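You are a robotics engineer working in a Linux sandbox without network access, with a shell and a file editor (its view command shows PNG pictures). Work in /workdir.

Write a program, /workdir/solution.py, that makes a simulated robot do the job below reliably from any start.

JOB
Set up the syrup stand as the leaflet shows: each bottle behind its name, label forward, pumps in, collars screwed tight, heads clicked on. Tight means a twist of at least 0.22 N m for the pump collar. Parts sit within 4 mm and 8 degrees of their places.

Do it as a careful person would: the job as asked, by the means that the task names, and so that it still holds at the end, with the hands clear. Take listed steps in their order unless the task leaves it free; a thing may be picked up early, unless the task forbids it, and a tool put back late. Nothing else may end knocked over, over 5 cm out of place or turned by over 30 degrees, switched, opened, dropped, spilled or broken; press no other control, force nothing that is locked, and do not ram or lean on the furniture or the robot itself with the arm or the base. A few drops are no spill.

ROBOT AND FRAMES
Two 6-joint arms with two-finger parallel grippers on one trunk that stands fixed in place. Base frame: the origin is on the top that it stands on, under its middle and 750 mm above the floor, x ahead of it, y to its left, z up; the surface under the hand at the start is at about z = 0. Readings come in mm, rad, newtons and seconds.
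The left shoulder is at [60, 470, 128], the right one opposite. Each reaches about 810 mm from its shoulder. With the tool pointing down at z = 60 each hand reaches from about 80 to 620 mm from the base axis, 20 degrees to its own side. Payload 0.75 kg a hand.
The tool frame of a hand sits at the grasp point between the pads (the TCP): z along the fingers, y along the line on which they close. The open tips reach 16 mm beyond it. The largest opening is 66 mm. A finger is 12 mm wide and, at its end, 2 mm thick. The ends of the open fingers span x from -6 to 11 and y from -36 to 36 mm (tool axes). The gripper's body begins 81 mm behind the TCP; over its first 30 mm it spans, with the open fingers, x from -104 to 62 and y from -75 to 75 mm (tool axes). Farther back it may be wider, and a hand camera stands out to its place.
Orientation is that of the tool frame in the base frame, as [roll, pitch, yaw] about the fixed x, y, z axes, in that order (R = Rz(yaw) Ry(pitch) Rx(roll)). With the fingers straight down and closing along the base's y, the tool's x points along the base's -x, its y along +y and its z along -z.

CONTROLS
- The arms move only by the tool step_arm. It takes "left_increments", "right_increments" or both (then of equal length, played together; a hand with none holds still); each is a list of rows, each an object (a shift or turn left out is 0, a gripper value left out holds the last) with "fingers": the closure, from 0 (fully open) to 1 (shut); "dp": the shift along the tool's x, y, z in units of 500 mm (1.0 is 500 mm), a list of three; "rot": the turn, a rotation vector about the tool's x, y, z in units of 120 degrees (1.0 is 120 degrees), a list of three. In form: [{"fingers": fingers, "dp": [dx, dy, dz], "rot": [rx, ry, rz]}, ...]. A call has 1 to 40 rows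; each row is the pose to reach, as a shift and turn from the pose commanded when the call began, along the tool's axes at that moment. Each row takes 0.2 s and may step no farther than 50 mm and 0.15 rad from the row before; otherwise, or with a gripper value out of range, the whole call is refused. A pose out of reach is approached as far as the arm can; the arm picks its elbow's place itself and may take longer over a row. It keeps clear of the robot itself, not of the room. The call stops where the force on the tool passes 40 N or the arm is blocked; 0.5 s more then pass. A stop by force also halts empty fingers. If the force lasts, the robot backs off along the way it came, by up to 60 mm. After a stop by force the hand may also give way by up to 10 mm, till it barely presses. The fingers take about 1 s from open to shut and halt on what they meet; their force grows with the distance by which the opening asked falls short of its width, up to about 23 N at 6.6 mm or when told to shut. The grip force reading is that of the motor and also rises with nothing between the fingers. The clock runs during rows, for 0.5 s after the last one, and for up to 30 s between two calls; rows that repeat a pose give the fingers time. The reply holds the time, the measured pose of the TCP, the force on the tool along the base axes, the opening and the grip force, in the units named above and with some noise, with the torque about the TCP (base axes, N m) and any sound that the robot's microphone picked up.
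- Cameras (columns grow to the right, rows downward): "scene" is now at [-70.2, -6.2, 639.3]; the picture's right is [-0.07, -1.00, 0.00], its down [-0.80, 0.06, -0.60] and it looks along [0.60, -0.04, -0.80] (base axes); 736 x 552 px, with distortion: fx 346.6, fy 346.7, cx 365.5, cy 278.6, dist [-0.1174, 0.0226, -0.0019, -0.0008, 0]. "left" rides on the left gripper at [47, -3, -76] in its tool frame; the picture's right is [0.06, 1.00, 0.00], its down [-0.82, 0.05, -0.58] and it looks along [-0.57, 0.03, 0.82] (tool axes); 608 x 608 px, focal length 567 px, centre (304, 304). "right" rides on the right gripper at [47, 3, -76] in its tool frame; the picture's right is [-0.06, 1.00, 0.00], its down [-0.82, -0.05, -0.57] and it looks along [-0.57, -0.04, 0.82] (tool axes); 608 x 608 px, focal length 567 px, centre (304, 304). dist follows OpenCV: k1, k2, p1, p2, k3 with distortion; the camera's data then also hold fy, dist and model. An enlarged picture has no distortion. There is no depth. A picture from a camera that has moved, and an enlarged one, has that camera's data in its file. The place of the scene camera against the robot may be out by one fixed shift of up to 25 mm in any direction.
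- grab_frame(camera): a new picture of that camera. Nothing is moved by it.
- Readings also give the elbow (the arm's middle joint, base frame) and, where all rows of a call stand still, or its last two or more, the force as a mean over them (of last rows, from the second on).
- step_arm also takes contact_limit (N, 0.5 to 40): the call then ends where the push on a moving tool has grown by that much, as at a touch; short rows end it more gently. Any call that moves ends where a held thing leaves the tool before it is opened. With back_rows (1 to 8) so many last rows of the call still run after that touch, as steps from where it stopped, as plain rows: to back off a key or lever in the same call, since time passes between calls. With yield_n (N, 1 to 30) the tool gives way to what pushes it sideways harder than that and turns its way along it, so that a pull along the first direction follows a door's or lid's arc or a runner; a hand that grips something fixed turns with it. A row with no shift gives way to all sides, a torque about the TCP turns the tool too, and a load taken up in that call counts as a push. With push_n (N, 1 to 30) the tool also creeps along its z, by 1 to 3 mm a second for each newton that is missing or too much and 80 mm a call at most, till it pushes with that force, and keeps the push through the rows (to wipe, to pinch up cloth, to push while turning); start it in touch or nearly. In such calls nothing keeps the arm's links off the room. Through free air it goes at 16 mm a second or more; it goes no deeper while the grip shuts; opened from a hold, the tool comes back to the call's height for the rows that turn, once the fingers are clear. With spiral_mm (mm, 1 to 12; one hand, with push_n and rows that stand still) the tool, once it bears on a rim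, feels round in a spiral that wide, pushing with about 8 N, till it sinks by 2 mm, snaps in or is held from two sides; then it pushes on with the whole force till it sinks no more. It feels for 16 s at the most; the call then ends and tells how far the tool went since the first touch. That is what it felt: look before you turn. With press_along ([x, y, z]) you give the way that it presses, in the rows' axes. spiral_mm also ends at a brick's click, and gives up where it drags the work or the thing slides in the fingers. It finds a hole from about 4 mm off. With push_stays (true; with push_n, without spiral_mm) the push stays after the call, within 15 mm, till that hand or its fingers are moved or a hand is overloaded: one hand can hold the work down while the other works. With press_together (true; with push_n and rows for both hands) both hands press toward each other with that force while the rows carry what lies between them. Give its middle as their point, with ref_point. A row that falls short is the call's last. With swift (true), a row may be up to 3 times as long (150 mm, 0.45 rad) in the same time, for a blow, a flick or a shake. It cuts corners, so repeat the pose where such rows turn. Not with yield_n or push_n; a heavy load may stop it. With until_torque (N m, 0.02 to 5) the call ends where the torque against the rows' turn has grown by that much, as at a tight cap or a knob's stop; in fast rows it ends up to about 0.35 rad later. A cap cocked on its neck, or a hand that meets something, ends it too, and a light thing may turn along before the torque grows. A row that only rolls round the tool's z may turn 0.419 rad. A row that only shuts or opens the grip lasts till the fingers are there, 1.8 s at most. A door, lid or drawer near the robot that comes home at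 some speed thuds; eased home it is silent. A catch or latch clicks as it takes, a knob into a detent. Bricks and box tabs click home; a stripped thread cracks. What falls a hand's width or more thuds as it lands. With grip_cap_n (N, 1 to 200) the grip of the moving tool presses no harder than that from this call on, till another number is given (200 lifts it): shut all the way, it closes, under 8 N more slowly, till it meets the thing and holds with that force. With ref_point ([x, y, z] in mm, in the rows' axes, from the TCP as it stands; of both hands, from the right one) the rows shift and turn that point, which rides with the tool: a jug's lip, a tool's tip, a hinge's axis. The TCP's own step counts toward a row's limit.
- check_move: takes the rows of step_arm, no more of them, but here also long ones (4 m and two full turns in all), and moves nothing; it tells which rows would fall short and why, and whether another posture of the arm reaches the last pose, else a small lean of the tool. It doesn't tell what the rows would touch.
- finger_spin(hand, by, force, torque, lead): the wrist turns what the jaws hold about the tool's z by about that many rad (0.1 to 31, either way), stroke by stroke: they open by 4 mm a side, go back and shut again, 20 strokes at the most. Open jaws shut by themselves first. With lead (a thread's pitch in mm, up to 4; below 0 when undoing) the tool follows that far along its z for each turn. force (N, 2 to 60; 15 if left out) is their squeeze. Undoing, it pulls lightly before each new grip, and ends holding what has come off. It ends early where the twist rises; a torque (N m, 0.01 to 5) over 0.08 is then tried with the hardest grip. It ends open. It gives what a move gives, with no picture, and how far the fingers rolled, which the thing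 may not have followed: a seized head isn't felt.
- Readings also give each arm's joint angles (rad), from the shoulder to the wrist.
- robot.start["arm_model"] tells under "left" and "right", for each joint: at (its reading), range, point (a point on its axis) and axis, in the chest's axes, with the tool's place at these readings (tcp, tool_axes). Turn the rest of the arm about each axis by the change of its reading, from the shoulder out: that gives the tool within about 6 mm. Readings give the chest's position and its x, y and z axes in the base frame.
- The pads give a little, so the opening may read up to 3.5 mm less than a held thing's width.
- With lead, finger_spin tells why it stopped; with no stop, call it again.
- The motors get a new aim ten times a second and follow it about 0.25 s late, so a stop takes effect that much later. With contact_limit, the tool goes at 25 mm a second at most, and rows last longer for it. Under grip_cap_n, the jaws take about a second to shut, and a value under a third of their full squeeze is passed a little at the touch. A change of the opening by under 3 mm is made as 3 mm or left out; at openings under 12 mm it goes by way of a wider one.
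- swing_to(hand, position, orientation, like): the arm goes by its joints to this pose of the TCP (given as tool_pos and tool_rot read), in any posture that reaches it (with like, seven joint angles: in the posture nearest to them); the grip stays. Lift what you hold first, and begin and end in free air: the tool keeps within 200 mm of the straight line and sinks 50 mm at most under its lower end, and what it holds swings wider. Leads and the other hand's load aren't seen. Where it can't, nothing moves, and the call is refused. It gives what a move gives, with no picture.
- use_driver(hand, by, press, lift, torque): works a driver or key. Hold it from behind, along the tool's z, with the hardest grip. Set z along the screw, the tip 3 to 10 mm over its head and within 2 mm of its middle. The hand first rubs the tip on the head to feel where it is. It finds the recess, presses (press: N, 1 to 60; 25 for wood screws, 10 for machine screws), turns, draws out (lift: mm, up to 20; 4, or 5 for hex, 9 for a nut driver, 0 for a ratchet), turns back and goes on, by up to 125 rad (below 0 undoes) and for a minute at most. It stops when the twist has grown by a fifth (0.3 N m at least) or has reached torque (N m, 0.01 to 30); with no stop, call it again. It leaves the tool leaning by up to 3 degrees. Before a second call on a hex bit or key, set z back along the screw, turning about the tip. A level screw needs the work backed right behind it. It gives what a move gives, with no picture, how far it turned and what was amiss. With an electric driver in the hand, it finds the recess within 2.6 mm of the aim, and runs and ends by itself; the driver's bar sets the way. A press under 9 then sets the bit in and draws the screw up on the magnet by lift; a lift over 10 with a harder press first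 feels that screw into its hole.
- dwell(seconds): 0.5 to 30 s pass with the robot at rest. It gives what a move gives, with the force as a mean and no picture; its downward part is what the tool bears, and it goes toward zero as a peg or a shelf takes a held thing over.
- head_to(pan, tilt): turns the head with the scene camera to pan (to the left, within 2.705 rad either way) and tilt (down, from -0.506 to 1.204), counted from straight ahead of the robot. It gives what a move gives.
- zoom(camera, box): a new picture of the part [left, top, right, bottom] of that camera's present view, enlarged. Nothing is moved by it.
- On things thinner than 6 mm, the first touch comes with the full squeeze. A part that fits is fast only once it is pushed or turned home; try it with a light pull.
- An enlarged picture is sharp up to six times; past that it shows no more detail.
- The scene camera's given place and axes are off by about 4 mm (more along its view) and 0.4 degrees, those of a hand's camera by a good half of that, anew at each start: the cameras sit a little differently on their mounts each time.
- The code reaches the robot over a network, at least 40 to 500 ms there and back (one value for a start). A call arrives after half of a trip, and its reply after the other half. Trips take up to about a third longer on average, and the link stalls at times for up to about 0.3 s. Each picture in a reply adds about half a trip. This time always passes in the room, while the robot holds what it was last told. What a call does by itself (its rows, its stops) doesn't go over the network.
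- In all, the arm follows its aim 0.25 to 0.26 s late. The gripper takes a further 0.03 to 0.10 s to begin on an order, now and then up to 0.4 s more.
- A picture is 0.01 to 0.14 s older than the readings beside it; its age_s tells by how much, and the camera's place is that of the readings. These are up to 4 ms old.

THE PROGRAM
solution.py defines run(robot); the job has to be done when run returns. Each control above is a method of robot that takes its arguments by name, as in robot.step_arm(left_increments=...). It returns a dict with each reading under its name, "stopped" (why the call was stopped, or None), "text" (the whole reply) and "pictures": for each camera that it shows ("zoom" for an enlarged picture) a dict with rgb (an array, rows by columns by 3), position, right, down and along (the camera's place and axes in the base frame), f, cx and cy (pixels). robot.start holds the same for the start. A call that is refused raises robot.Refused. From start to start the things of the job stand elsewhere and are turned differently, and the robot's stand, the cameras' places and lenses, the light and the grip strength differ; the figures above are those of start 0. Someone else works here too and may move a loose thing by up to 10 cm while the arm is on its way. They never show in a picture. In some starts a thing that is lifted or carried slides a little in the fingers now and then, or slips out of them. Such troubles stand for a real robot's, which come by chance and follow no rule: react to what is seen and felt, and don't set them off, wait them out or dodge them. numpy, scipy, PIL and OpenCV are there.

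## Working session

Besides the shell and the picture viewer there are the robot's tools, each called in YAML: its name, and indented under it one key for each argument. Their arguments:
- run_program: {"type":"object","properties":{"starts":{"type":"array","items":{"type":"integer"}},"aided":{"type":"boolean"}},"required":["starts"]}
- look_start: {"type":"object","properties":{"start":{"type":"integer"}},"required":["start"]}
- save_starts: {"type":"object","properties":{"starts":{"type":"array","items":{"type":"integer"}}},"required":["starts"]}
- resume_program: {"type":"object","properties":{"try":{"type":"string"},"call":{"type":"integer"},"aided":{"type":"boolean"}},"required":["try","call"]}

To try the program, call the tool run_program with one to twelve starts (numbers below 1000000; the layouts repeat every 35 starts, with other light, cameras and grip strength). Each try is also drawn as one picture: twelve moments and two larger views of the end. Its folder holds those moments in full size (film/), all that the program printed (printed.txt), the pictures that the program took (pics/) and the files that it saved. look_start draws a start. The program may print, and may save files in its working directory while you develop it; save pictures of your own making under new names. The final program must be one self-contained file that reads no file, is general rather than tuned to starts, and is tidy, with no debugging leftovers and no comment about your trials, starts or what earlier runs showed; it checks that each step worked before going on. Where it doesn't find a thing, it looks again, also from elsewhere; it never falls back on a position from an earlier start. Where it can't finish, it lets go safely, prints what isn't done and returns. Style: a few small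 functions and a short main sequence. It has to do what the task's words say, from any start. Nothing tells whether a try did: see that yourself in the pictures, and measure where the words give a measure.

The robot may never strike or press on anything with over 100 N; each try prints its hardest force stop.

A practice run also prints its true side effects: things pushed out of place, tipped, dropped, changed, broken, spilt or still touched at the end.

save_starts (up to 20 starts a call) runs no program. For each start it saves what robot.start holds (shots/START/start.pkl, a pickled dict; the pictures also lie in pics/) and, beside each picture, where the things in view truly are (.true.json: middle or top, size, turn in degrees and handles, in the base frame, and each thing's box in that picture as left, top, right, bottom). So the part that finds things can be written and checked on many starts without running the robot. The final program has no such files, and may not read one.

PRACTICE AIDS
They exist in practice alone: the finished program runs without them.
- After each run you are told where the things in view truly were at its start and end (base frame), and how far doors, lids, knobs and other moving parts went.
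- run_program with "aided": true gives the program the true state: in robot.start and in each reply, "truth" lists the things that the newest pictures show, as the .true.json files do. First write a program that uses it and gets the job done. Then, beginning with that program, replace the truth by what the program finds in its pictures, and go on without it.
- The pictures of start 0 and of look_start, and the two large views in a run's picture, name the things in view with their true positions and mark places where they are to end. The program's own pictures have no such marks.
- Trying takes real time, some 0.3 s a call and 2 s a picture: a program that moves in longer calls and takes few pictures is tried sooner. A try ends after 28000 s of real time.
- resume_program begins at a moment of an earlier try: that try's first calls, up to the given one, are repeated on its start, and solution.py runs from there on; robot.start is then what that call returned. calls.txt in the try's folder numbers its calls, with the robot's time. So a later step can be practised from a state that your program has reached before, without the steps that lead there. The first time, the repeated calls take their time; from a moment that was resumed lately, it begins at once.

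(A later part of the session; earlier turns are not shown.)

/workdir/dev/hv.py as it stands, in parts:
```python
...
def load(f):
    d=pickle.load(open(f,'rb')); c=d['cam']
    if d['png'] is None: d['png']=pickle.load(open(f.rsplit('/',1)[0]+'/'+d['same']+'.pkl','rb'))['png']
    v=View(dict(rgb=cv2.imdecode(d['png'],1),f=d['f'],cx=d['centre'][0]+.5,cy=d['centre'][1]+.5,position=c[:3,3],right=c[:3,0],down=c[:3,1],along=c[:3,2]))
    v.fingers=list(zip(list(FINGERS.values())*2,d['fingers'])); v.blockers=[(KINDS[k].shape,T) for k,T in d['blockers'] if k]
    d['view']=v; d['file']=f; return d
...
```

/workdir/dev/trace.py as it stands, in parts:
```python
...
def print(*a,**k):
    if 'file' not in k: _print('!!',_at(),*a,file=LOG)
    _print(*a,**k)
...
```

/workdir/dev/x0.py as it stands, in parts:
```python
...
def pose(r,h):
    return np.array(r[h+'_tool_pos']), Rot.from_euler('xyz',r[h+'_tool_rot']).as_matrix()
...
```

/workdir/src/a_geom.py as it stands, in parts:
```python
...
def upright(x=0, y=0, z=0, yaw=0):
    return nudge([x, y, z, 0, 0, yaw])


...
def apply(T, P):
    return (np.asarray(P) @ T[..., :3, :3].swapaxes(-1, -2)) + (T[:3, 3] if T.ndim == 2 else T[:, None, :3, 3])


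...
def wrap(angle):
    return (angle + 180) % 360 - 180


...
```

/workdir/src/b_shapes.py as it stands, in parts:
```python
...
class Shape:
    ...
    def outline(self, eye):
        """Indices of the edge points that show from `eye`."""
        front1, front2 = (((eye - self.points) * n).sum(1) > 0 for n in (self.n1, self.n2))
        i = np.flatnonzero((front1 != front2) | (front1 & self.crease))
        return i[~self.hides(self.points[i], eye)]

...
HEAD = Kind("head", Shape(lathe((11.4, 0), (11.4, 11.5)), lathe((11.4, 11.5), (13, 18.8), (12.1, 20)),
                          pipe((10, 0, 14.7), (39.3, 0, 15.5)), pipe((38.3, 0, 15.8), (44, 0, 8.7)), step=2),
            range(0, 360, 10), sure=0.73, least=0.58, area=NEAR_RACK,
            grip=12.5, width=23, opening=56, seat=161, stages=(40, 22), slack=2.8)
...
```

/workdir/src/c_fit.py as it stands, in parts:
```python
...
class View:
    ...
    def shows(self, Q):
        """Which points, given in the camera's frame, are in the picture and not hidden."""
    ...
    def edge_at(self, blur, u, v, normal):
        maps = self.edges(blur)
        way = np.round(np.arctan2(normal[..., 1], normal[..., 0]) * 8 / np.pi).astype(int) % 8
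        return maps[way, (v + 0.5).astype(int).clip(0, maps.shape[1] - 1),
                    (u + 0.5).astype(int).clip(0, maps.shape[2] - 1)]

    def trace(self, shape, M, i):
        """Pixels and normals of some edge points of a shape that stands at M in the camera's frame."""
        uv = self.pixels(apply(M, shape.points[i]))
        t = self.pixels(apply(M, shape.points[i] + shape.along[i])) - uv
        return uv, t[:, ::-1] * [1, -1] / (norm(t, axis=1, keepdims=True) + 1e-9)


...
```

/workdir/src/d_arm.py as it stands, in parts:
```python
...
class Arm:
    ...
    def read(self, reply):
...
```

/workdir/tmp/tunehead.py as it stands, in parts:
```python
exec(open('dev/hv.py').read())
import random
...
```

```bash
cd /workdir && sed -n '/#5[56][0-9] /,/#575 /p' runs/027_start101/log.txt | cut -c1-200 | tail -22; echo; grep -B8 -A3 "no free way" runs/027_start92/log.txt | cut -c1-200; echo; grep -B8 -A3 "no free way" runs/027_start76/log.txt | cut -c1-200; echo;  grep -B32 -A14 "does not go home" runs/027_start76/log.txt | cut -c1-200
```

```text
    #550 t960 gauge H o209_head (278.5 -69.1 193.4 yaw -180 lean 0.5) moved [ 0.2  0.  -0.2] [-0.2  0.3  0.1] sup 0.78 ERR [ 0.  -0.3  0.3] yaw -1 TILT 0
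    #550 t960 take_aim H o210_collar (278.6 -69.3 131.5 yaw 0 lean 0.0) moved [-0.9  0.3 -0. ] [-0. -0. -0.] sup 0.90 ERR [-0.4 -0.4  1. ] yaw 0 TILT 0
     #557 t969 creep 7  off [-0.3  0.5  5. ] z/F 25.2/2 21.0/4 14.5/3 9.0/2 8.6/3 4.9/9 5.0/-3 lat 1.5 1.2 1.1 0.7 0.6
    #558 t969 gauge H o211_head (278.3 -69.1 172.5 yaw -180 lean 2.1) moved [ 0.3 -0.3  0.5] [ 1.3  1.7 -0.1] sup 0.80 ERR [-1.4 -0.1  1. ] yaw -1 TILT 3
    #558 t969 gauge H o212_head (278.6 -69.3 172.3 yaw -180 lean 2.9) moved [ 0.6 -0.5  0.3] [1.8 2.3 0.1] sup 0.82 ERR [-1.2 -0.2  0.6] yaw -1 TILT 3
    #561 t974 sight H o213_head (278.0 -69.1 172.3 yaw -180 lean 0.8) moved [-0.5  0.2  1.3] [0.5 0.7 0.2] sup 0.92 ERR [-0.5 -0.2  1.1] yaw -1 TILT 3
    #562 t974 after S o214_head (277.6 -69.1 172.0 yaw -179 lean 0.0) moved [-0.4  0.   1. ] [0.  0.  0.2] sup 0.70 ERR [-0.8 -0.3  1. ] yaw -0 TILT 3
== #562 t974 head on -85
   halfway 150.7 (170.0 -160.0 0.0 yaw 90 lean 0.0)
   #562 t974 PICK head (348.8 -265.6 -0.2 yaw 84 lean 0.0) cost 132
   #564 t996 travel right (312.8 -281.9 51.9 yaw 24 tilt 45)
    #565 t996 sight H o215_head (348.8 -266.2 -0.4 yaw 87 lean 0.0) moved [-0.  -0.7 -0.2] [0.  0.  2.8] sup 0.75 ERR [-0.3  0.1 -0.4] yaw 4 TILT 0
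     #569 t1003 creep 3  off [ 0.6 -0.7 -0.7] z/F 12.5/-0 5.9/1 -0.7/1 lat 13.4 8.6 0.9
    #570 t1003 sight H o216_head (348.8 -266.2 -0.2 yaw 89 lean 0.0) moved [-0.   0.1  0.2] [0. 0. 2.] sup 0.72 ERR [-0.9  0.3 -0.2] yaw 6 TILT 0
     #573 t1007 settle 3 [ 0.7 -0.3 -1.3]
!! #574 t1008 Trying again: the right arm cannot reach.
!! #574 t1008 Trying again: there is no free way for the right hand.
!! #574 t1008 Trying again: there is no free way for the right hand.
!! #574 t1008 Trying again: there is no free way for the right hand.
!! #574 t1008 Trying again: there is no free way for the right hand.
!! #574 t1008 Stopped: there is no free way for the right hand. Not done: [['head on', 'head clicked'], ['head clicked'], ['head clicked']]
END #574 t1008

   #588 t948 travel right (296.1 -384.0 51.8 yaw -140 tilt 45)
    #589 t948 sight H o218_head (325.1 -359.7 -0.9 yaw -97 lean 0.0) moved [-1.4 -1.1 -0.6] [-0.  -0.   3.3] sup 0.81 ERR [-3.2 -0.5 -0.9] yaw -1 TILT 0
      [593 step_arm t=954] stopped in row 3 (right hand): the force on the tool passed its limit at 40 N (the readings are from after the stop)  
     #593 t954 creep 3  off [-2.4 -2.2  0.1] z/F 12.6/0 6.2/2 0.1/0 lat 13.4 5.6 3.3
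    #594 t954 sight H o219_head (325.0 -359.7 -0.7 yaw -97 lean 0.0) moved [-0.1  0.   0.2] [-0.  -0.   0.3] sup 0.88 ERR [-3.3 -0.5 -0.7] yaw -1 TILT 0
      [597 step_arm t=958] stopped in row 2 (right hand): the force on the tool passed its limit at 47 N (the readings are from after the stop)  
     #597 t958 settle 3 [-2.2 -1.5 -0.4]
   #599 t962 PICKED head right open 24.2 grip pt [ 2.2  0.  12.6]
!! #599 t962 Trying again: there is no free way for the right hand.
   #600 t966 travel right (317.4 -366.8 59.2 yaw -137 tilt 45)
    #601 t966 gauge H o220_head (326.6 -356.9 38.7 yaw -97 lean 0.5) moved [1.7 1.7 1.1] [-0.   0.2 -0.2] sup 0.84 ERR [-0.7 -1.7 -0.4] yaw 9 TILT 1
    #601 t966 gauge H o221_head (326.7 -356.3 38.4 yaw -100 lean 1.8) moved [1.8 2.2 0.7] [-0.3  1.5 -2.8] sup 0.77 ERR [-1.4 -1.3 -1.1] yaw 6 TILT 1

== #160 t313 pump in 85
   #160 t313 PICK pump (400.0 -314.6 123.7 yaw 1 lean 0.0) cost 76
   #162 t327 travel right (410.7 -352.7 177.8 yaw -74 tilt 45)
    #163 t327 sight H o075_pump (399.3 -313.6 123.1 yaw 1 lean 0.0) moved [-0.7  1.  -0.6] [-0. -0.  0.] sup 0.78 ERR [ 0.5  1.8 -0.9] yaw 0 TILT 0
     #167 t333 creep 3  off [ 0.4  0.8 -0.8] z/F 14.0/-1 6.4/4 -0.8/4 lat 12.0 6.1 0.9
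    #168 t333 sight H o076_pump (399.1 -313.7 123.5 yaw 1 lean 0.0) moved [-0.2 -0.2  0.4] [-0.  0. -0.] sup 0.79 ERR [ 0.4  1.7 -0.5] yaw 0 TILT 0
     #169 t335 settle 1 [-0.6 -0.7 -1. ]
   #171 t340 PICKED pump right open 11.7 grip pt [ 1.1  0.  10.6]
!! #171 t340 Trying again: there is no free way for the right hand.
   #172 t344 travel right (401.3 -321.7 284.7 yaw -75 tilt 45)
    #173 t344 gauge H o077_pump (399.6 -313.1 264.7 yaw 0 lean 0.4) moved [-0.6  0.4 -1. ] [-0.2  0.1  0.1] sup 0.71 ERR [ 1.   1.1 -0.3] yaw 0 TILT 0
    #173 t344 gauge H o078_pump (399.6 -313.0 264.0 yaw 0 lean 0.6) moved [-0.7  0.5 -1.7] [-0.3 -0.   0.1] sup 0.70 ERR [ 1.1  1.1 -1. ] yaw 0 TILT 0

== #629 t1064 head on -85
   halfway 56.52 (170.0 -160.0 0.0 yaw 180 lean 0.0)
   #629 t1064 PICK head (339.1 -311.9 0.0 yaw -115 lean 0.0) cost 95
   #632 t1088 travel right (321.1 -316.7 63.6 yaw -165 tilt 20)
    #633 t1088 sight H o232_head (338.6 -311.4 -0.9 yaw -113 lean 0.0) moved [-0.5  0.5 -0.9] [0.  0.  1.9] sup 0.93 ERR [ 1.4  0.8 -0.9] yaw 1 TILT 0
     #637 t1094 creep 3  off [-0.2 -1.  -0.3] z/F 17.2/3 7.1/3 -0.3/3 lat 6.9 3.7 1.1
    #638 t1094 sight H o233_head (338.3 -311.2 -0.2 yaw -113 lean 0.0) moved [-0.3  0.2  0.6] [-0.  -0.   0.4] sup 0.88 ERR [ 1.2  0.9 -0.2] yaw 1 TILT 0
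     #640 t1097 settle 2 [0.5 0.8 1.2]
   #642 t1100 PICKED head right open 23.8 grip pt [-1.2 -0.  10.2]
   #643 t1106 travel right (250.7 -92.2 233.5 yaw 140 tilt 21)
    #644 t1106 track S o234_stand (278.8 -30.4 0.0 yaw 0 lean 0.0) moved [ 0.1 -0.   0. ] [-0. -0. -0.] sup 0.93 ERR [ 0.1 -0.   0. ] yaw -180 TILT 0
    #645 t1106 gauge H o235_head (252.8 -92.2 206.2 yaw 180 lean 0.4) moved [-0.2  0.8 -0.4] [-0.1  0.1 -0.7] sup 0.80 ERR [ 0.6  2.3 -0.8] yaw -10 TILT 0
    #645 t1106 gauge H o236_head (252.7 -93.2 206.7 yaw -170 lean 3.6) moved [-0.3 -0.3  0.2] [ 3.  -0.9  9.4] sup 0.85 ERR [ 0.9 -1.1  0.1] yaw 0 TILT 0
    #645 t1106 take_aim H o237_collar (279.4 -115.4 132.4 yaw 0 lean 0.0) moved [0.2 0.8 0.9] [ 0.  0. -0.] sup 0.93 ERR [ 0.6 -0.   1.9] yaw 0 TILT 0
    #648 t1111 gauge H o238_head (280.2 -115.3 196.4 yaw 179 lean 0.4) moved [ 0.   0.3 -0.2] [-0.6  0.3 -1.3] sup 0.88 ERR [0.9 0.4 0.3] yaw -1 TILT 3
    #648 t1111 gauge H o239_head (280.0 -114.9 196.2 yaw 179 lean 1.5) moved [-0.2  0.7 -0.4] [-1.6 -0.3 -1. ] sup 0.89 ERR [0.9 0.5 0.3] yaw -1 TILT 3
    #648 t1111 take_aim H o240_collar (280.3 -118.7 131.5 yaw 0 lean 0.0) moved [ 1.2 -2.5  0. ] [ 0.  0. -0.] sup 0.85 ERR [ 1.6 -3.3  1. ] yaw 0 TILT 0
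     #656 t1121 creep 8  off [ 3.4 -1.4  5.8] z/F 24.0/-1 21.5/1 16.1/-2 13.0/1 8.6/2 8.6/4 5.7/17 5.8/5 lat 1.1 0.7 0.6 3.6 3.7
    #657 t1121 gauge H o241_head (284.4 -121.6 174.5 yaw 179 lean 0.4) moved [ 0.1 -0.   1.3] [-0.5  0.  -1. ] sup 0.73 ERR [ 1.1 -0.9 -2.6] yaw -1 TILT 15
    #657 t1121 gauge H o242_head (282.7 -119.8 174.4 yaw -179 lean 7.7) moved [-1.6  1.8  1.2] [-6.2 -5.3  0.8] sup 0.94 ERR [ 0.4 -0.7 -1.3] yaw 1 TILT 15
    #659 t1123 gauge H o243_head (274.8 -115.8 187.6 yaw -179 lean 0.7) moved [-0.   0.1  0.1] [-0.2  0.1 -0.2] sup 0.89 ERR [ 1.7 -0.6 -1.2] yaw -0 TILT 7
    #659 t1123 gauge H o244_head (273.8 -114.9 187.7 yaw -179 lean 4.9) moved [-1.   1.1  0.1] [-3.5 -3.   0.6] sup 0.90 ERR [ 1.3 -0.4 -0.3] yaw 0 TILT 7
    #659 t1123 take_aim H o245_collar (278.0 -116.9 131.5 yaw 0 lean 0.0) moved [-1.2 -0.7 -0. ] [ 0. -0. -0.] sup 0.87 ERR [ 0.2 -1.5  1. ] yaw 0 TILT 0
     #664 t1129 creep 5  off [0.2 0.7 8.5] z/F 15.4/3 12.1/3 9.3/4 9.3/12 8.5/-1 lat 3.1 3.0 1.8 1.3 0.7
    #665 t1129 gauge H o246_head (279.9 -118.0 176.0 yaw 180 lean 0.4) moved [0.  0.  0.2] [-0.2  0.  -0.1] sup 0.90 ERR [ 1.6 -0.6 -1. ] yaw -0 TILT 7
    #665 t1129 gauge H o247_head (279.2 -117.3 176.1 yaw -180 lean 3.5) moved [-0.6  0.8  0.2] [-2.6 -2.1  0.4] sup 0.90 ERR [ 1.4 -0.5 -0.4] yaw 0 TILT 7
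    #667 t1132 gauge H o248_head (276.6 -116.4 191.4 yaw -180 lean 0.2) moved [ 0.   0.1 -0.1] [-0.2  0.1 -0.1] sup 0.89 ERR [ 1.4 -0.1 -0.7] yaw -1 TILT 6
    #667 t1132 gauge H o249_head (276.2 -115.7 191.3 yaw 179 lean 2.9) moved [-0.4  0.8 -0.1] [-2.6 -1.3 -1.1] sup 0.89 ERR [ 1.2  0.5 -0.3] yaw -2 TILT 6
    #667 t1132 take_aim H o250_collar (279.2 -116.2 131.5 yaw 0 lean 0.0) moved [-0. -0.  0.] [ 0. -0. -0.] sup 0.00 ERR [ 0.4 -0.8  1. ] yaw 0 TILT 0
     #674 t1140 creep 7  off [-0.3 -0.5  8.8] z/F 20.7/3 16.1/2 9.2/2 8.9/3 9.0/10 8.8/16 8.8/6 lat 0.7 0.7 0.2 0.3 0.6
    #675 t1140 gauge H o251_head (278.6 -118.3 175.9 yaw -180 lean 0.8) moved [0. 0. 0.] [-0.1  0.   0.1] sup 0.93 ERR [ 1.4 -0.1 -1.2] yaw -1 TILT 7
    #675 t1140 gauge H o252_head (278.1 -117.8 175.9 yaw -179 lean 2.8) moved [-0.5  0.6  0.1] [-1.9 -1.6  0.4] sup 0.91 ERR [ 1.1  0.  -0.7] yaw -0 TILT 7
!! #675 t1140 Trying again: a head does not go home.
   #676 t1148 travel right (336.2 -312.5 60.9 yaw -162 tilt 28)
    #677 t1148 gauge H o253_head (337.1 -310.9 35.9 yaw -113 lean 0.7) moved [-0.1  0.  -0.3] [-0.2 -0.  -0.2] sup 0.97 ERR [ 1.   1.3 -1.9] yaw -1 TILT 6
    #677 t1148 gauge H o254_head (336.4 -311.2 35.8 yaw -112 lean 2.9) moved [-0.7 -0.2 -0.4] [-1.9 -1.6  0.1] sup 0.95 ERR [ 0.8  1.2 -1.5] yaw -0 TILT 6
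    #680 t1151 gauge H o255_head (340.2 -311.9 21.1 yaw -113 lean 0.2) moved [-0.1 -0.   0. ] [-0.2 -0.1 -0. ] sup 0.95 ERR [ 1.2  1.2 -1.9] yaw -1 TILT 6
    #680 t1151 gauge H o256_head (339.4 -312.3 21.1 yaw -112 lean 3.2) moved [-0.9 -0.3  0. ] [-2.3 -2.1  0.5] sup 0.96 ERR [ 0.9  1.  -1.3] yaw -0 TILT 6
!! #685 t1157 Trying again: the right arm cannot reach.
   #686 t1161 travel right (336.2 -312.5 61.2 yaw -161 tilt 28)
    #687 t1161 gauge H o257_head (340.6 -310.9 41.7 yaw -113 lean 0.5) moved [-0. -0. -0.] [-0.1 -0.  -0. ] sup 0.97 ERR [ 1.4  1.2 -1.4] yaw -1 TILT 5
    #687 t1161 gauge H o258_head (339.7 -311.3 41.7 yaw -112 lean 2.5) moved [-0.9 -0.4  0. ] [-2.2 -2.2  0.4] sup 0.97 ERR [ 1.2  0.9 -0.8] yaw -0 TILT 5
    #690 t1165 gauge H o259_head (340.4 -311.8 22.0 yaw -113 lean 0.4) moved [-0.1 -0.   0. ] [-0.2 -0.1  0.1] sup 0.98 ERR [ 1.4  1.3 -1. ] yaw -1 TILT 5
    #690 t1165 gauge H o260_head (339.4 -312.2 22.0 yaw -112 lean 3.8) moved [-1.  -0.4  0.1] [-2.6 -2.5  0.5] sup 0.96 ERR [ 1.1  1.1 -0.3] yaw -0 TILT 5
!! #695 t1171 Trying again: the right arm cannot reach.
   #696 t1175 travel right (336.2 -312.5 61.2 yaw -161 tilt 29)
    #697 t1175 gauge H o261_head (339.5 -311.8 41.3 yaw -113 lean 0.2) moved [-0.1  0.   0. ] [-0.1 -0.1 -0. ] sup 0.96 ERR [ 1.3  1.3 -1.8] yaw -1 TILT 5
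```

```bash
cd /workdir && ls shots | head -50 | tr '\n' ' '; python3 -c "
import pickle,glob
d=pickle.load(open(sorted(glob.glob('shots/*/start.pkl'))[0],'rb'))
import numpy as np
print(np.round(d['arm_model']['right']['range'],3).tolist()); print(d.keys())
"; cat dev/plan_test.py; cat tmp/gstat.py; grep -n -E "^(59[0-9]) " runs/027_start92/moves.txt
```

```text
0 1 10 11 12 13 14 15 16 17 18 19 2 20 21 22 23 24 25 26 27 28 29 3 30 31 32 33 34 4 5 6 7 8 9 [[-3.054, 3.054], [-1.815, 1.222], [0.0, 0.0], [0.035, 3.107], [-3.054, 3.054], [-1.833, 2.199], [-3.054, 3.054]]
dict_keys(['stopped', 'text', 'clock', 'left_tool_pos', 'left_tool_rot', 'left_ft_force', 'left_moment', 'left_opening', 'left_gripper_force', 'left_joint angles', 'left_elbow', 'right_tool_pos', 'right_tool_rot', 'right_ft_force', 'right_moment', 'right_opening', 'right_gripper_force', 'right_joint angles', 'right_elbow', 'chest position', 'chest axes', 'head pan, tilt', 'pictures', 'arm_model'])
import sys,glob
exec(open('dev/data.py').read().replace("('a_geom','b_shapes','c_fit')","('a_geom','b_shapes','c_fit','d_arm','e_cell','f_job')"))
LEAF=pickle.load(open('tmp/leaf.pkl','rb'))
class Mock:
    def __init__(s,n): s.start=pickle.load(open(f'shots/{n}/start.pkl','rb'))
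def make(n):
    c=Cell(Mock(n)); tr=truth(n)
    c.stand=Thing(STAND,upright(*tr['stand'][0])); c.things=[c.stand,Thing(RACK,upright(*tr['rack'][0])),Thing(LEAFLET,LEAF.get(n%35,upright(548,0)))]
    for k in (BOTTLE,PUMP,COLLAR,HEAD): c.things+=[Thing(k,upright(*q)) for q in tr[k.name]]
    c.rack=c.things[1]; c.slots=[Slot(y,0) for y in (-85,0,85)]; return c
def go(c,arm,T):
    try: path=c.route(arm,T); cost=c.cost(arm,path,arm.opening,loaded=bool(arm.load)).sum(); r='%.0f/%d'%(cost,len(path))
    except Trouble: r='NOWAY'
    arm.q=arm.joints(T); return r
def pick(c,t,goal):
    cost,arm,G,H=c.plan(t,t.pose,goal); k=t.kind
    if cost>BLOCKED: raise Trouble('reach')
    arm.opening=k.opening
    a=go(c,arm,t.pose@G@upright(z=-HOVER)); arm.q=arm.joints(raised(t.pose@G,k.stages[0])); arm.load,arm.held,arm.opening=t,inv(H),k.width
    gap=22-(80*c.site_cost(arm,k,t.pose,G[None])[0])**(1/3)
    OUT.append('%s%.0f t%.0f g%.0f%s %s'%(arm.name[0].upper(),cost,lean_of(G@DOWN),gap,'' if np.allclose(G,H) else ' skew',a)); return arm
def place(c,arm,goal,base=None):
    t=arm.load; k=t.kind; G=inv(arm.held)
    if len(k.yaws)==1:
        turns=np.array([upright(yaw=y) for y in YAWS]); goal=goal@turns[np.argmin(c.site_cost(arm,k,goal,turns@G))]
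    b=go(c,arm,raised(goal,k.stages[0])@G); t.pose=goal; arm.load=None; arm.q=arm.joints(goal@G@upright(z=-HOVER))
    OUT.append(b+(' |' if base else ' @%s %.0f,%.0f;'%(k.name,*goal[:2,3])))
def sight(*a): pass
for n in map(int,sys.argv[1:]):
    c=make(n); t0=time.time(); print('layout',n,'stand',c.stand.pose[1,3])
    for k in (BOTTLE,PUMP,COLLAR,HEAD):
        OUT=[]
        for i,slot in (list(enumerate(c.slots)) if k is BOTTLE else list(enumerate(c.slots))[::-1]):
            try:
                if k is BOTTLE: make_room(c,slot)
                put_on(c,c.loose(k)[-1] if k is BOTTLE else easiest(c,k,slot),slot)
            except Trouble as e: OUT.append('FAIL %s |'%e)
        print('  ',k.name,' '.join(OUT),'%.0fs'%(time.time()-t0))
import glob,pickle,sys,numpy as np,collections
np.set_printoptions(suppress=True,precision=1,linewidth=200)
R=collections.defaultdict(list)
for d in sys.argv[1:]:
    X=[(f,pickle.load(open(f,'rb'))) for f in sorted(glob.glob(d+'/o*.pkl'))]
    for i,(f,x) in enumerate(X):
        k=f.split('_')[-1][:-4]; t=x['true']
        if not t: continue
        lean=np.degrees(np.arccos(min(1,x['pose'][2,2])))
        who=x['who']+('W' if x['who']=='gauge' and x['sig'][0]>2 else '')
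        R[k,who,'S' if x['scene'] else 'H'].append(np.r_[t['err'],t['dyaw'] if k in('head','bottle') else 0,lean-t['tilt'],x['sup']])
        if x['who']=='gauge' and x['sig'][0]>2:
            y=X[i-1][1]
            if x['sup']>y['sup']+0.05 or np.abs(y['true']['err']).max()>3.5 or t['tilt']>3:
                l0=np.degrees(np.arccos(min(1,y['pose'][2,2])))
                print(d[9:],f.split('/')[-1][:-4],'S' if x['scene'] else 'H','near %.2f'%y['sup'],y['true']['err'],'%.0f %.0f'%(y['true']['dyaw'] if k in('head','bottle') else 0,l0),'| far %.2f'%x['sup'],t['err'],'%.0f %.0f'%(t['dyaw'] if k in('head','bottle') else 0,lean),'| true tilt',t['tilt'])
for k in sorted(R):
    a=np.array(R[k]); print(k,len(a),'med',np.median(a[:,:5],0),'p90',np.percentile(np.abs(a[:,:5]),90,0),'sup %.2f %.2f %.2f'%tuple(np.percentile(a[:,5],[2,10,50])))
412:590 step_arm right 5 [320.9, -393.0, 41.4] [-3.5, 2.8, 0.2] [-0.18, 0.08, -0.18] 56.1 0.0 
413:591 step_arm right 3 [324.3, -387.4, 34.0] [-4.7, -1.1, 1.8] [0.19, -0.03, 0.19] 56.1 0.1 
414:592 step_arm right 3 [330.7, -383.2, 27.2] [-4.5, -0.7, 3.2] [0.2, -0.07, 0.15] 56.1 0.0 
415:593 step_arm right 3 [331.6, -381.2, 20.8] [0.2, 0.5, 0.3] [-0.27, 0.03, -0.11] 55.9 0.0 stopped in row 3 (right hand): the force on the tool passed its limit at 40 N (the readings are from after the stop); the commanded pose is now the measured one
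416:595 step_arm right 2 [331.6, -380.4, 21.5] [-4.8, 1.4, 1.0] [-0.16, 0.12, -0.2] 56.1 0.0 
417:596 step_arm right 2 [331.8, -380.7, 21.2] [-17.7, -3.7, 9.1] [-0.01, -0.34, -0.49] 55.2 0.1 
418:597 step_arm right 2 [331.7, -380.5, 20.5] [-0.2, 0.1, -1.0] [0.16, -0.14, 0.01] 55.9 0.1 stopped in row 2 (right hand): the force on the tool passed its limit at 47 N (the readings are from after the stop); the commanded pose is now the measured one
419:598 step_arm right 2 [332.2, -380.8, 20.8] [-0.8, 0.5, 2.5] [-0.11, 0.04, 0.03] 24.2 33.2 
420:599 step_arm right 6 [331.3, -379.7, 64.0] [-0.3, 0.9, -4.7] [-0.19, -0.05, -0.21] 24.2 32.9 
```

```bash
cd /workdir && cat > tmp/spin.py <<'EOF'
import sys
exec(open('dev/hv.py').read())
def best_turn(shape, view, pose, blur=5, base=0.4):
    def evidence(T):
        M = inv(view.pose) @ T
        i = shape.outline(inv(M)[:3, 3])
        i = i[view.shows(apply(M, shape.points[i]))]
        uv, normal = view.trace(shape, M, i)
        return shape.weight[i] @ (view.edge_at(blur, *uv.T, normal) - base)
    yaws=np.arange(-180,180,5)
    s=np.array([evidence(pose@upright(yaw=y)) for y in yaws])
    return yaws,s
out=[]
for f in sorted(glob.glob('runs/027_*/o*_head.pkl')):
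    x=pickle.load(open(f,'rb'))
    if x['scene'] or not x['true'] or (x['who']=='gauge' and x['sig'][0]>2): continue
    if norm(x['true']['err'])>25: continue
    d=load(f); r=[]
    for blur,base in ((3,0.4),(5,0.4),(9,0.4),(5,0.6),(9,0.6)):
        y,s=best_turn(HEAD.shape,d['view'],d['pose'],blur,base)
        k=s.argmax(); far=np.abs(wrap(y-y[k]))>25
        r+=[wrap(y[k]+x['true']['dyaw']),s[k]-s[far].max()]
    out.append(r)
    if np.abs(r[::2]).max()>8 or abs(x['true']['dyaw'])>8: print(f[9:],x['who'],'dyaw %.0f sup %.2f tilt %s'%(x['true']['dyaw'],x['sup'],x['true']['tilt']),np.round(r,0))
out=np.array(out); print(len(out),(np.abs(out[:,::2])>8).sum(0),np.percentile(out[:,1::2],[2,10,50],0))
EOF
time python3 tmp/spin.py
```

```text
< truncated: earlier output is in /tmp/bash_jobs.1000/f31e221daee8/stdout >
  2. -1.  2. 74.  2. -1.  1. -1.  1.]
start76/o261_head.pkl gauge dyaw -1 sup 0.96 tilt 5 [  -1.    2.   -1.    1. -171.    2.   -1.    1.   -1.    1.]
start76/o263_head.pkl gauge dyaw -0 sup 0.94 tilt 5 [  -0.    2.   -0.    1. -155.    1.   -0.    1.   -0.    1.]
start76/o265_head.pkl gauge dyaw -1 sup 0.95 tilt 4 [  -1.    2.   -1.    2. -156.    1.   -1.    1.   -1.    1.]
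start76/o267_head.pkl gauge dyaw -1 sup 0.93 tilt 4 [-1.  2. -1.  2. 79.  2. -1.  1. -1.  1.]
start76/o269_head.pkl gauge dyaw -4 sup 0.93 tilt 7 [ 1.  1.  1.  1. 76.  2.  1.  1.  1.  1.]
start76/o271_head.pkl gauge dyaw -4 sup 0.84 tilt 7 [ 1.  1.  1.  1. 76.  0.  1.  1.  1.  1.]
start76/o273_head.pkl gauge dyaw -1 sup 0.91 tilt 7 [ -1.   1.  -1.   1. -11.   0.  -1.   1.  -1.   1.]
start76/o279_head.pkl gauge dyaw -9 sup 0.76 tilt 1 [  1.   1. 101.   2. 101.   3.   1.   1. 111.   2.]
start76/o282_head.pkl gauge dyaw -6 sup 0.84 tilt 1 [-86.   1. -86.   2.  69.   0. -86.   1. -86.   2.]
start76/o285_head.pkl gauge dyaw -2 sup 0.84 tilt 5 [-77.   7. -77.  10. -77.   7. -77.   5. -77.   7.]
start76/o293_head.pkl sight dyaw -0 sup 0.62 tilt 15 [ -0.   8.  -0.   1. -85.   5.  -0.   5. -85.   0.]
start76/o296_head.pkl sight dyaw -0 sup 0.65 tilt 16 [ -0.  10.  -0.   4. -85.   3.  -0.   6.  -0.   1.]
start76/o302_head.pkl sight dyaw -1 sup 0.61 tilt 16 [ -1.   8.  -1.   1. -76.   6.  -1.   5. -91.   0.]
start76/o304_head.pkl sight dyaw -1 sup 0.66 tilt 16 [ -1.   8.  -1.   5. -86.   0.  -1.   6.  -1.   2.]
start76/o305_head.pkl sight dyaw -1 sup 0.60 tilt 17 [ -1.   9.  -1.   3. -86.   4.  -1.   6.  -1.   0.]
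start76/o307_head.pkl sight dyaw -1 sup 0.65 tilt 17 [ -1.   9.  -1.   4. -86.   3.  -1.   7.  -1.   1.]
start80/o191_head.pkl sight dyaw 0 sup 0.79 tilt 0 [  0.   8. 150.   2. 150.   3.   0.   5. 150.   3.]
start80/o192_head.pkl sight dyaw 1 sup 0.75 tilt 0 [  1.  13.   1.   7. 171.   1.   1.   8.   1.   2.]
start80/o204_head.pkl sight dyaw 1 sup 0.87 tilt 0 [  1.   9. -84.   2. -84.   3.   1.   6. -84.   2.]
start80/o205_head.pkl sight dyaw 0 sup 0.76 tilt 0 [  0.  13.   0.   2. -80.   3.   0.   6. -80.   1.]
start80/o207_head.pkl gauge dyaw 1 sup 0.68 tilt 1 [ 1. 12.  1.  7. 11.  2.  1.  8.  1.  5.]
start80/o210_head.pkl gauge dyaw 0 sup 0.77 tilt 0 [ 0. 11.  0.  6. 25.  2.  0.  7.  0.  3.]
start80/o215_head.pkl sight dyaw -0 sup 0.84 tilt 1 [-0.  7. 55.  4. 55.  4. -0.  3. 55.  4.]
start80/o217_head.pkl sight dyaw 53 sup 0.75 tilt 0 [ 3. 18.  3.  9.  3.  2.  3. 11.  3.  4.]
start80/o218_head.pkl sight dyaw 51 sup 0.75 tilt 0 [ 6. 11.  6.  3. 41.  2.  6.  5.  6.  0.]
start80/o220_head.pkl gauge dyaw 37 sup 0.56 tilt 1 [ 2. 11.  7. 16.  7. 17.  2. 10.  2. 13.]
start80/o223_head.pkl gauge dyaw 38 sup 0.66 tilt 0 [ 3. 15.  3. 18.  3. 17.  3. 14.  3. 13.]
start80/o226_head.pkl gauge dyaw 39 sup 0.62 tilt 0 [ 4. 13.  4. 15.  4. 10.  4. 12.  4. 11.]
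start80/o228_head.pkl sight dyaw 37 sup 0.64 tilt 0 [ 2. 12.  2. 10.  2.  3.  2. 11.  2.  5.]
start80/o236_head.pkl sight dyaw 25 sup 0.70 tilt 0 [ 0. 10.  0.  9.  0.  6.  0.  9.  0.  6.]
start80/o238_head.pkl sight dyaw 14 sup 0.63 tilt 0 [-1. 19. -1. 12. -1.  5. -1. 12. -1.  5.]
start80/o239_head.pkl sight dyaw 14 sup 0.62 tilt 0 [-1.  5. -1.  6. -1.  2. -1.  4. -1.  3.]
start80/o241_head.pkl gauge dyaw 13 sup 0.58 tilt 2 [   3.    2.   -2.    1.   -2.    1. -112.    0. -112.    0.]
start81/o194_head.pkl sight dyaw 2 sup 0.83 tilt 0 [  2.   9. 162.   0. 117.   1.   2.   5. 157.   0.]
start81/o220_head.pkl sight dyaw 0 sup 0.88 tilt 2 [  0.  10.   0.   1. 105.   1.   0.   5. 105.   0.]
start81/o225_head.pkl gauge dyaw 0 sup 0.84 tilt 0 [  0.   2. 105.   5. 105.   3.   0.   1. 105.   3.]
start81/o228_head.pkl gauge dyaw 1 sup 0.95 tilt 0 [  1.   4. -44.   3. -44.   2.   1.   2. -44.   2.]
start81/o231_head.pkl gauge dyaw -1 sup 0.87 tilt 5 [ -1.   5. -16.   1. -16.   0.  -1.   3. -16.   0.]
start81/o233_head.pkl gauge dyaw 0 sup 0.91 tilt 6 [  0.   5. -50.   1. -50.   2.   0.   3. -50.   1.]
start81/o236_head.pkl
Still running in the background as job /tmp/bash_jobs.1000/f31e221daee8 (pid 6966).
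```

```bash
sleep 240; tail -4 /tmp/bash_jobs.1000/f31e221daee8/stdout; cat /tmp/bash_jobs.1000/f31e221daee8/rc; awk '{ s=$0; sub(/.*\[ */,"",s); split(s,a," "); if (a[1]>8 || a[1]<-8) print }' /tmp/bash_jobs.1000/f31e221daee8/stdout | cut -c1-120 | head -40
```

```text
start92/o246_head.pkl sight dyaw -2 sup 0.69 tilt 7 [-2. 10. -2.  5.  8.  3. -2.  6. -2.  4.]
358 [ 6 29 93  6 36] [[ 0.57  0.58  0.16  0.34  0.28]
 [ 4.68  1.89  1.22  2.92  1.13]
 [13.57  9.9   4.68  9.44  5.41]]
0
start76/o235_head.pkl gauge dyaw -10 sup 0.80 tilt 0 [115.   1. 115.   1.  75.   3.  -0.   0. 115.   1.]
start76/o238_head.pkl gauge dyaw -1 sup 0.88 tilt 3 [-81.   0. -76.   4. -76.   2. -81.   1. -76.   3.]
start76/o241_head.pkl gauge dyaw -1 sup 0.73 tilt 15 [-76.   4. -76.   6. -76.   3. -76.   2. -76.   5.]
start76/o243_head.pkl gauge dyaw -0 sup 0.89 tilt 7 [-75.   1. -75.   4. -75.   1.  -0.   1. -75.   4.]
start76/o282_head.pkl gauge dyaw -6 sup 0.84 tilt 1 [-86.   1. -86.   2.  69.   0. -86.   1. -86.   2.]
start76/o285_head.pkl gauge dyaw -2 sup 0.84 tilt 5 [-77.   7. -77.  10. -77.   7. -77.   5. -77.   7.]
 [13.57  9.9   4.68  9.44  5.41]]
```

```bash
cd /workdir && cat tmp/crop.py | head -20; python3 tmp/crop.py tmp/a.png 4 runs/027_start76/o235_head.pkl runs/027_start76/o238_head.pkl runs/027_start76/o282_head.pkl runs/027_start76/o285_head.pkl runs/027_start80/o220_head.pkl runs/027_start80/o241_head.pkl runs/027_start81/o225_head.pkl runs/027_start81/o228_head.pkl
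```

```text
exec(open('dev/hv.py').read())
sys.path.insert(0,'tmp'); from cat import sheet
def crop(d,shape,pose,s=3,pad=25,dots=True):
    v=d['view']; M=inv(v.pose)@pose
    uv=v.pixels(apply(M,shape.sparse)); lo=(uv.min(0)-pad).clip(0).astype(int); hi=(uv.max(0)+pad).clip(0,607).astype(int)
    im=overlay(v,[(shape,M)] if dots else [],s)
    im=im[lo[1]*s:hi[1]*s,lo[0]*s:hi[0]*s,::-1].copy()
    cv2.putText(im,d['file'].split('/')[-2][4:]+d['file'].split('/')[-1][:4],(4,16),0,0.6,(0,255,255),1)
    return im
if __name__=='__main__':
    ims=[]
    for f in sys.argv[3:]:
        d=load(f); k=KINDS[f.split('_')[-1][:-4]]
        ims.append(crop(d,k.shape,d['pose']))
    sheet(ims,sys.argv[1],int(sys.argv[2]),500)
```

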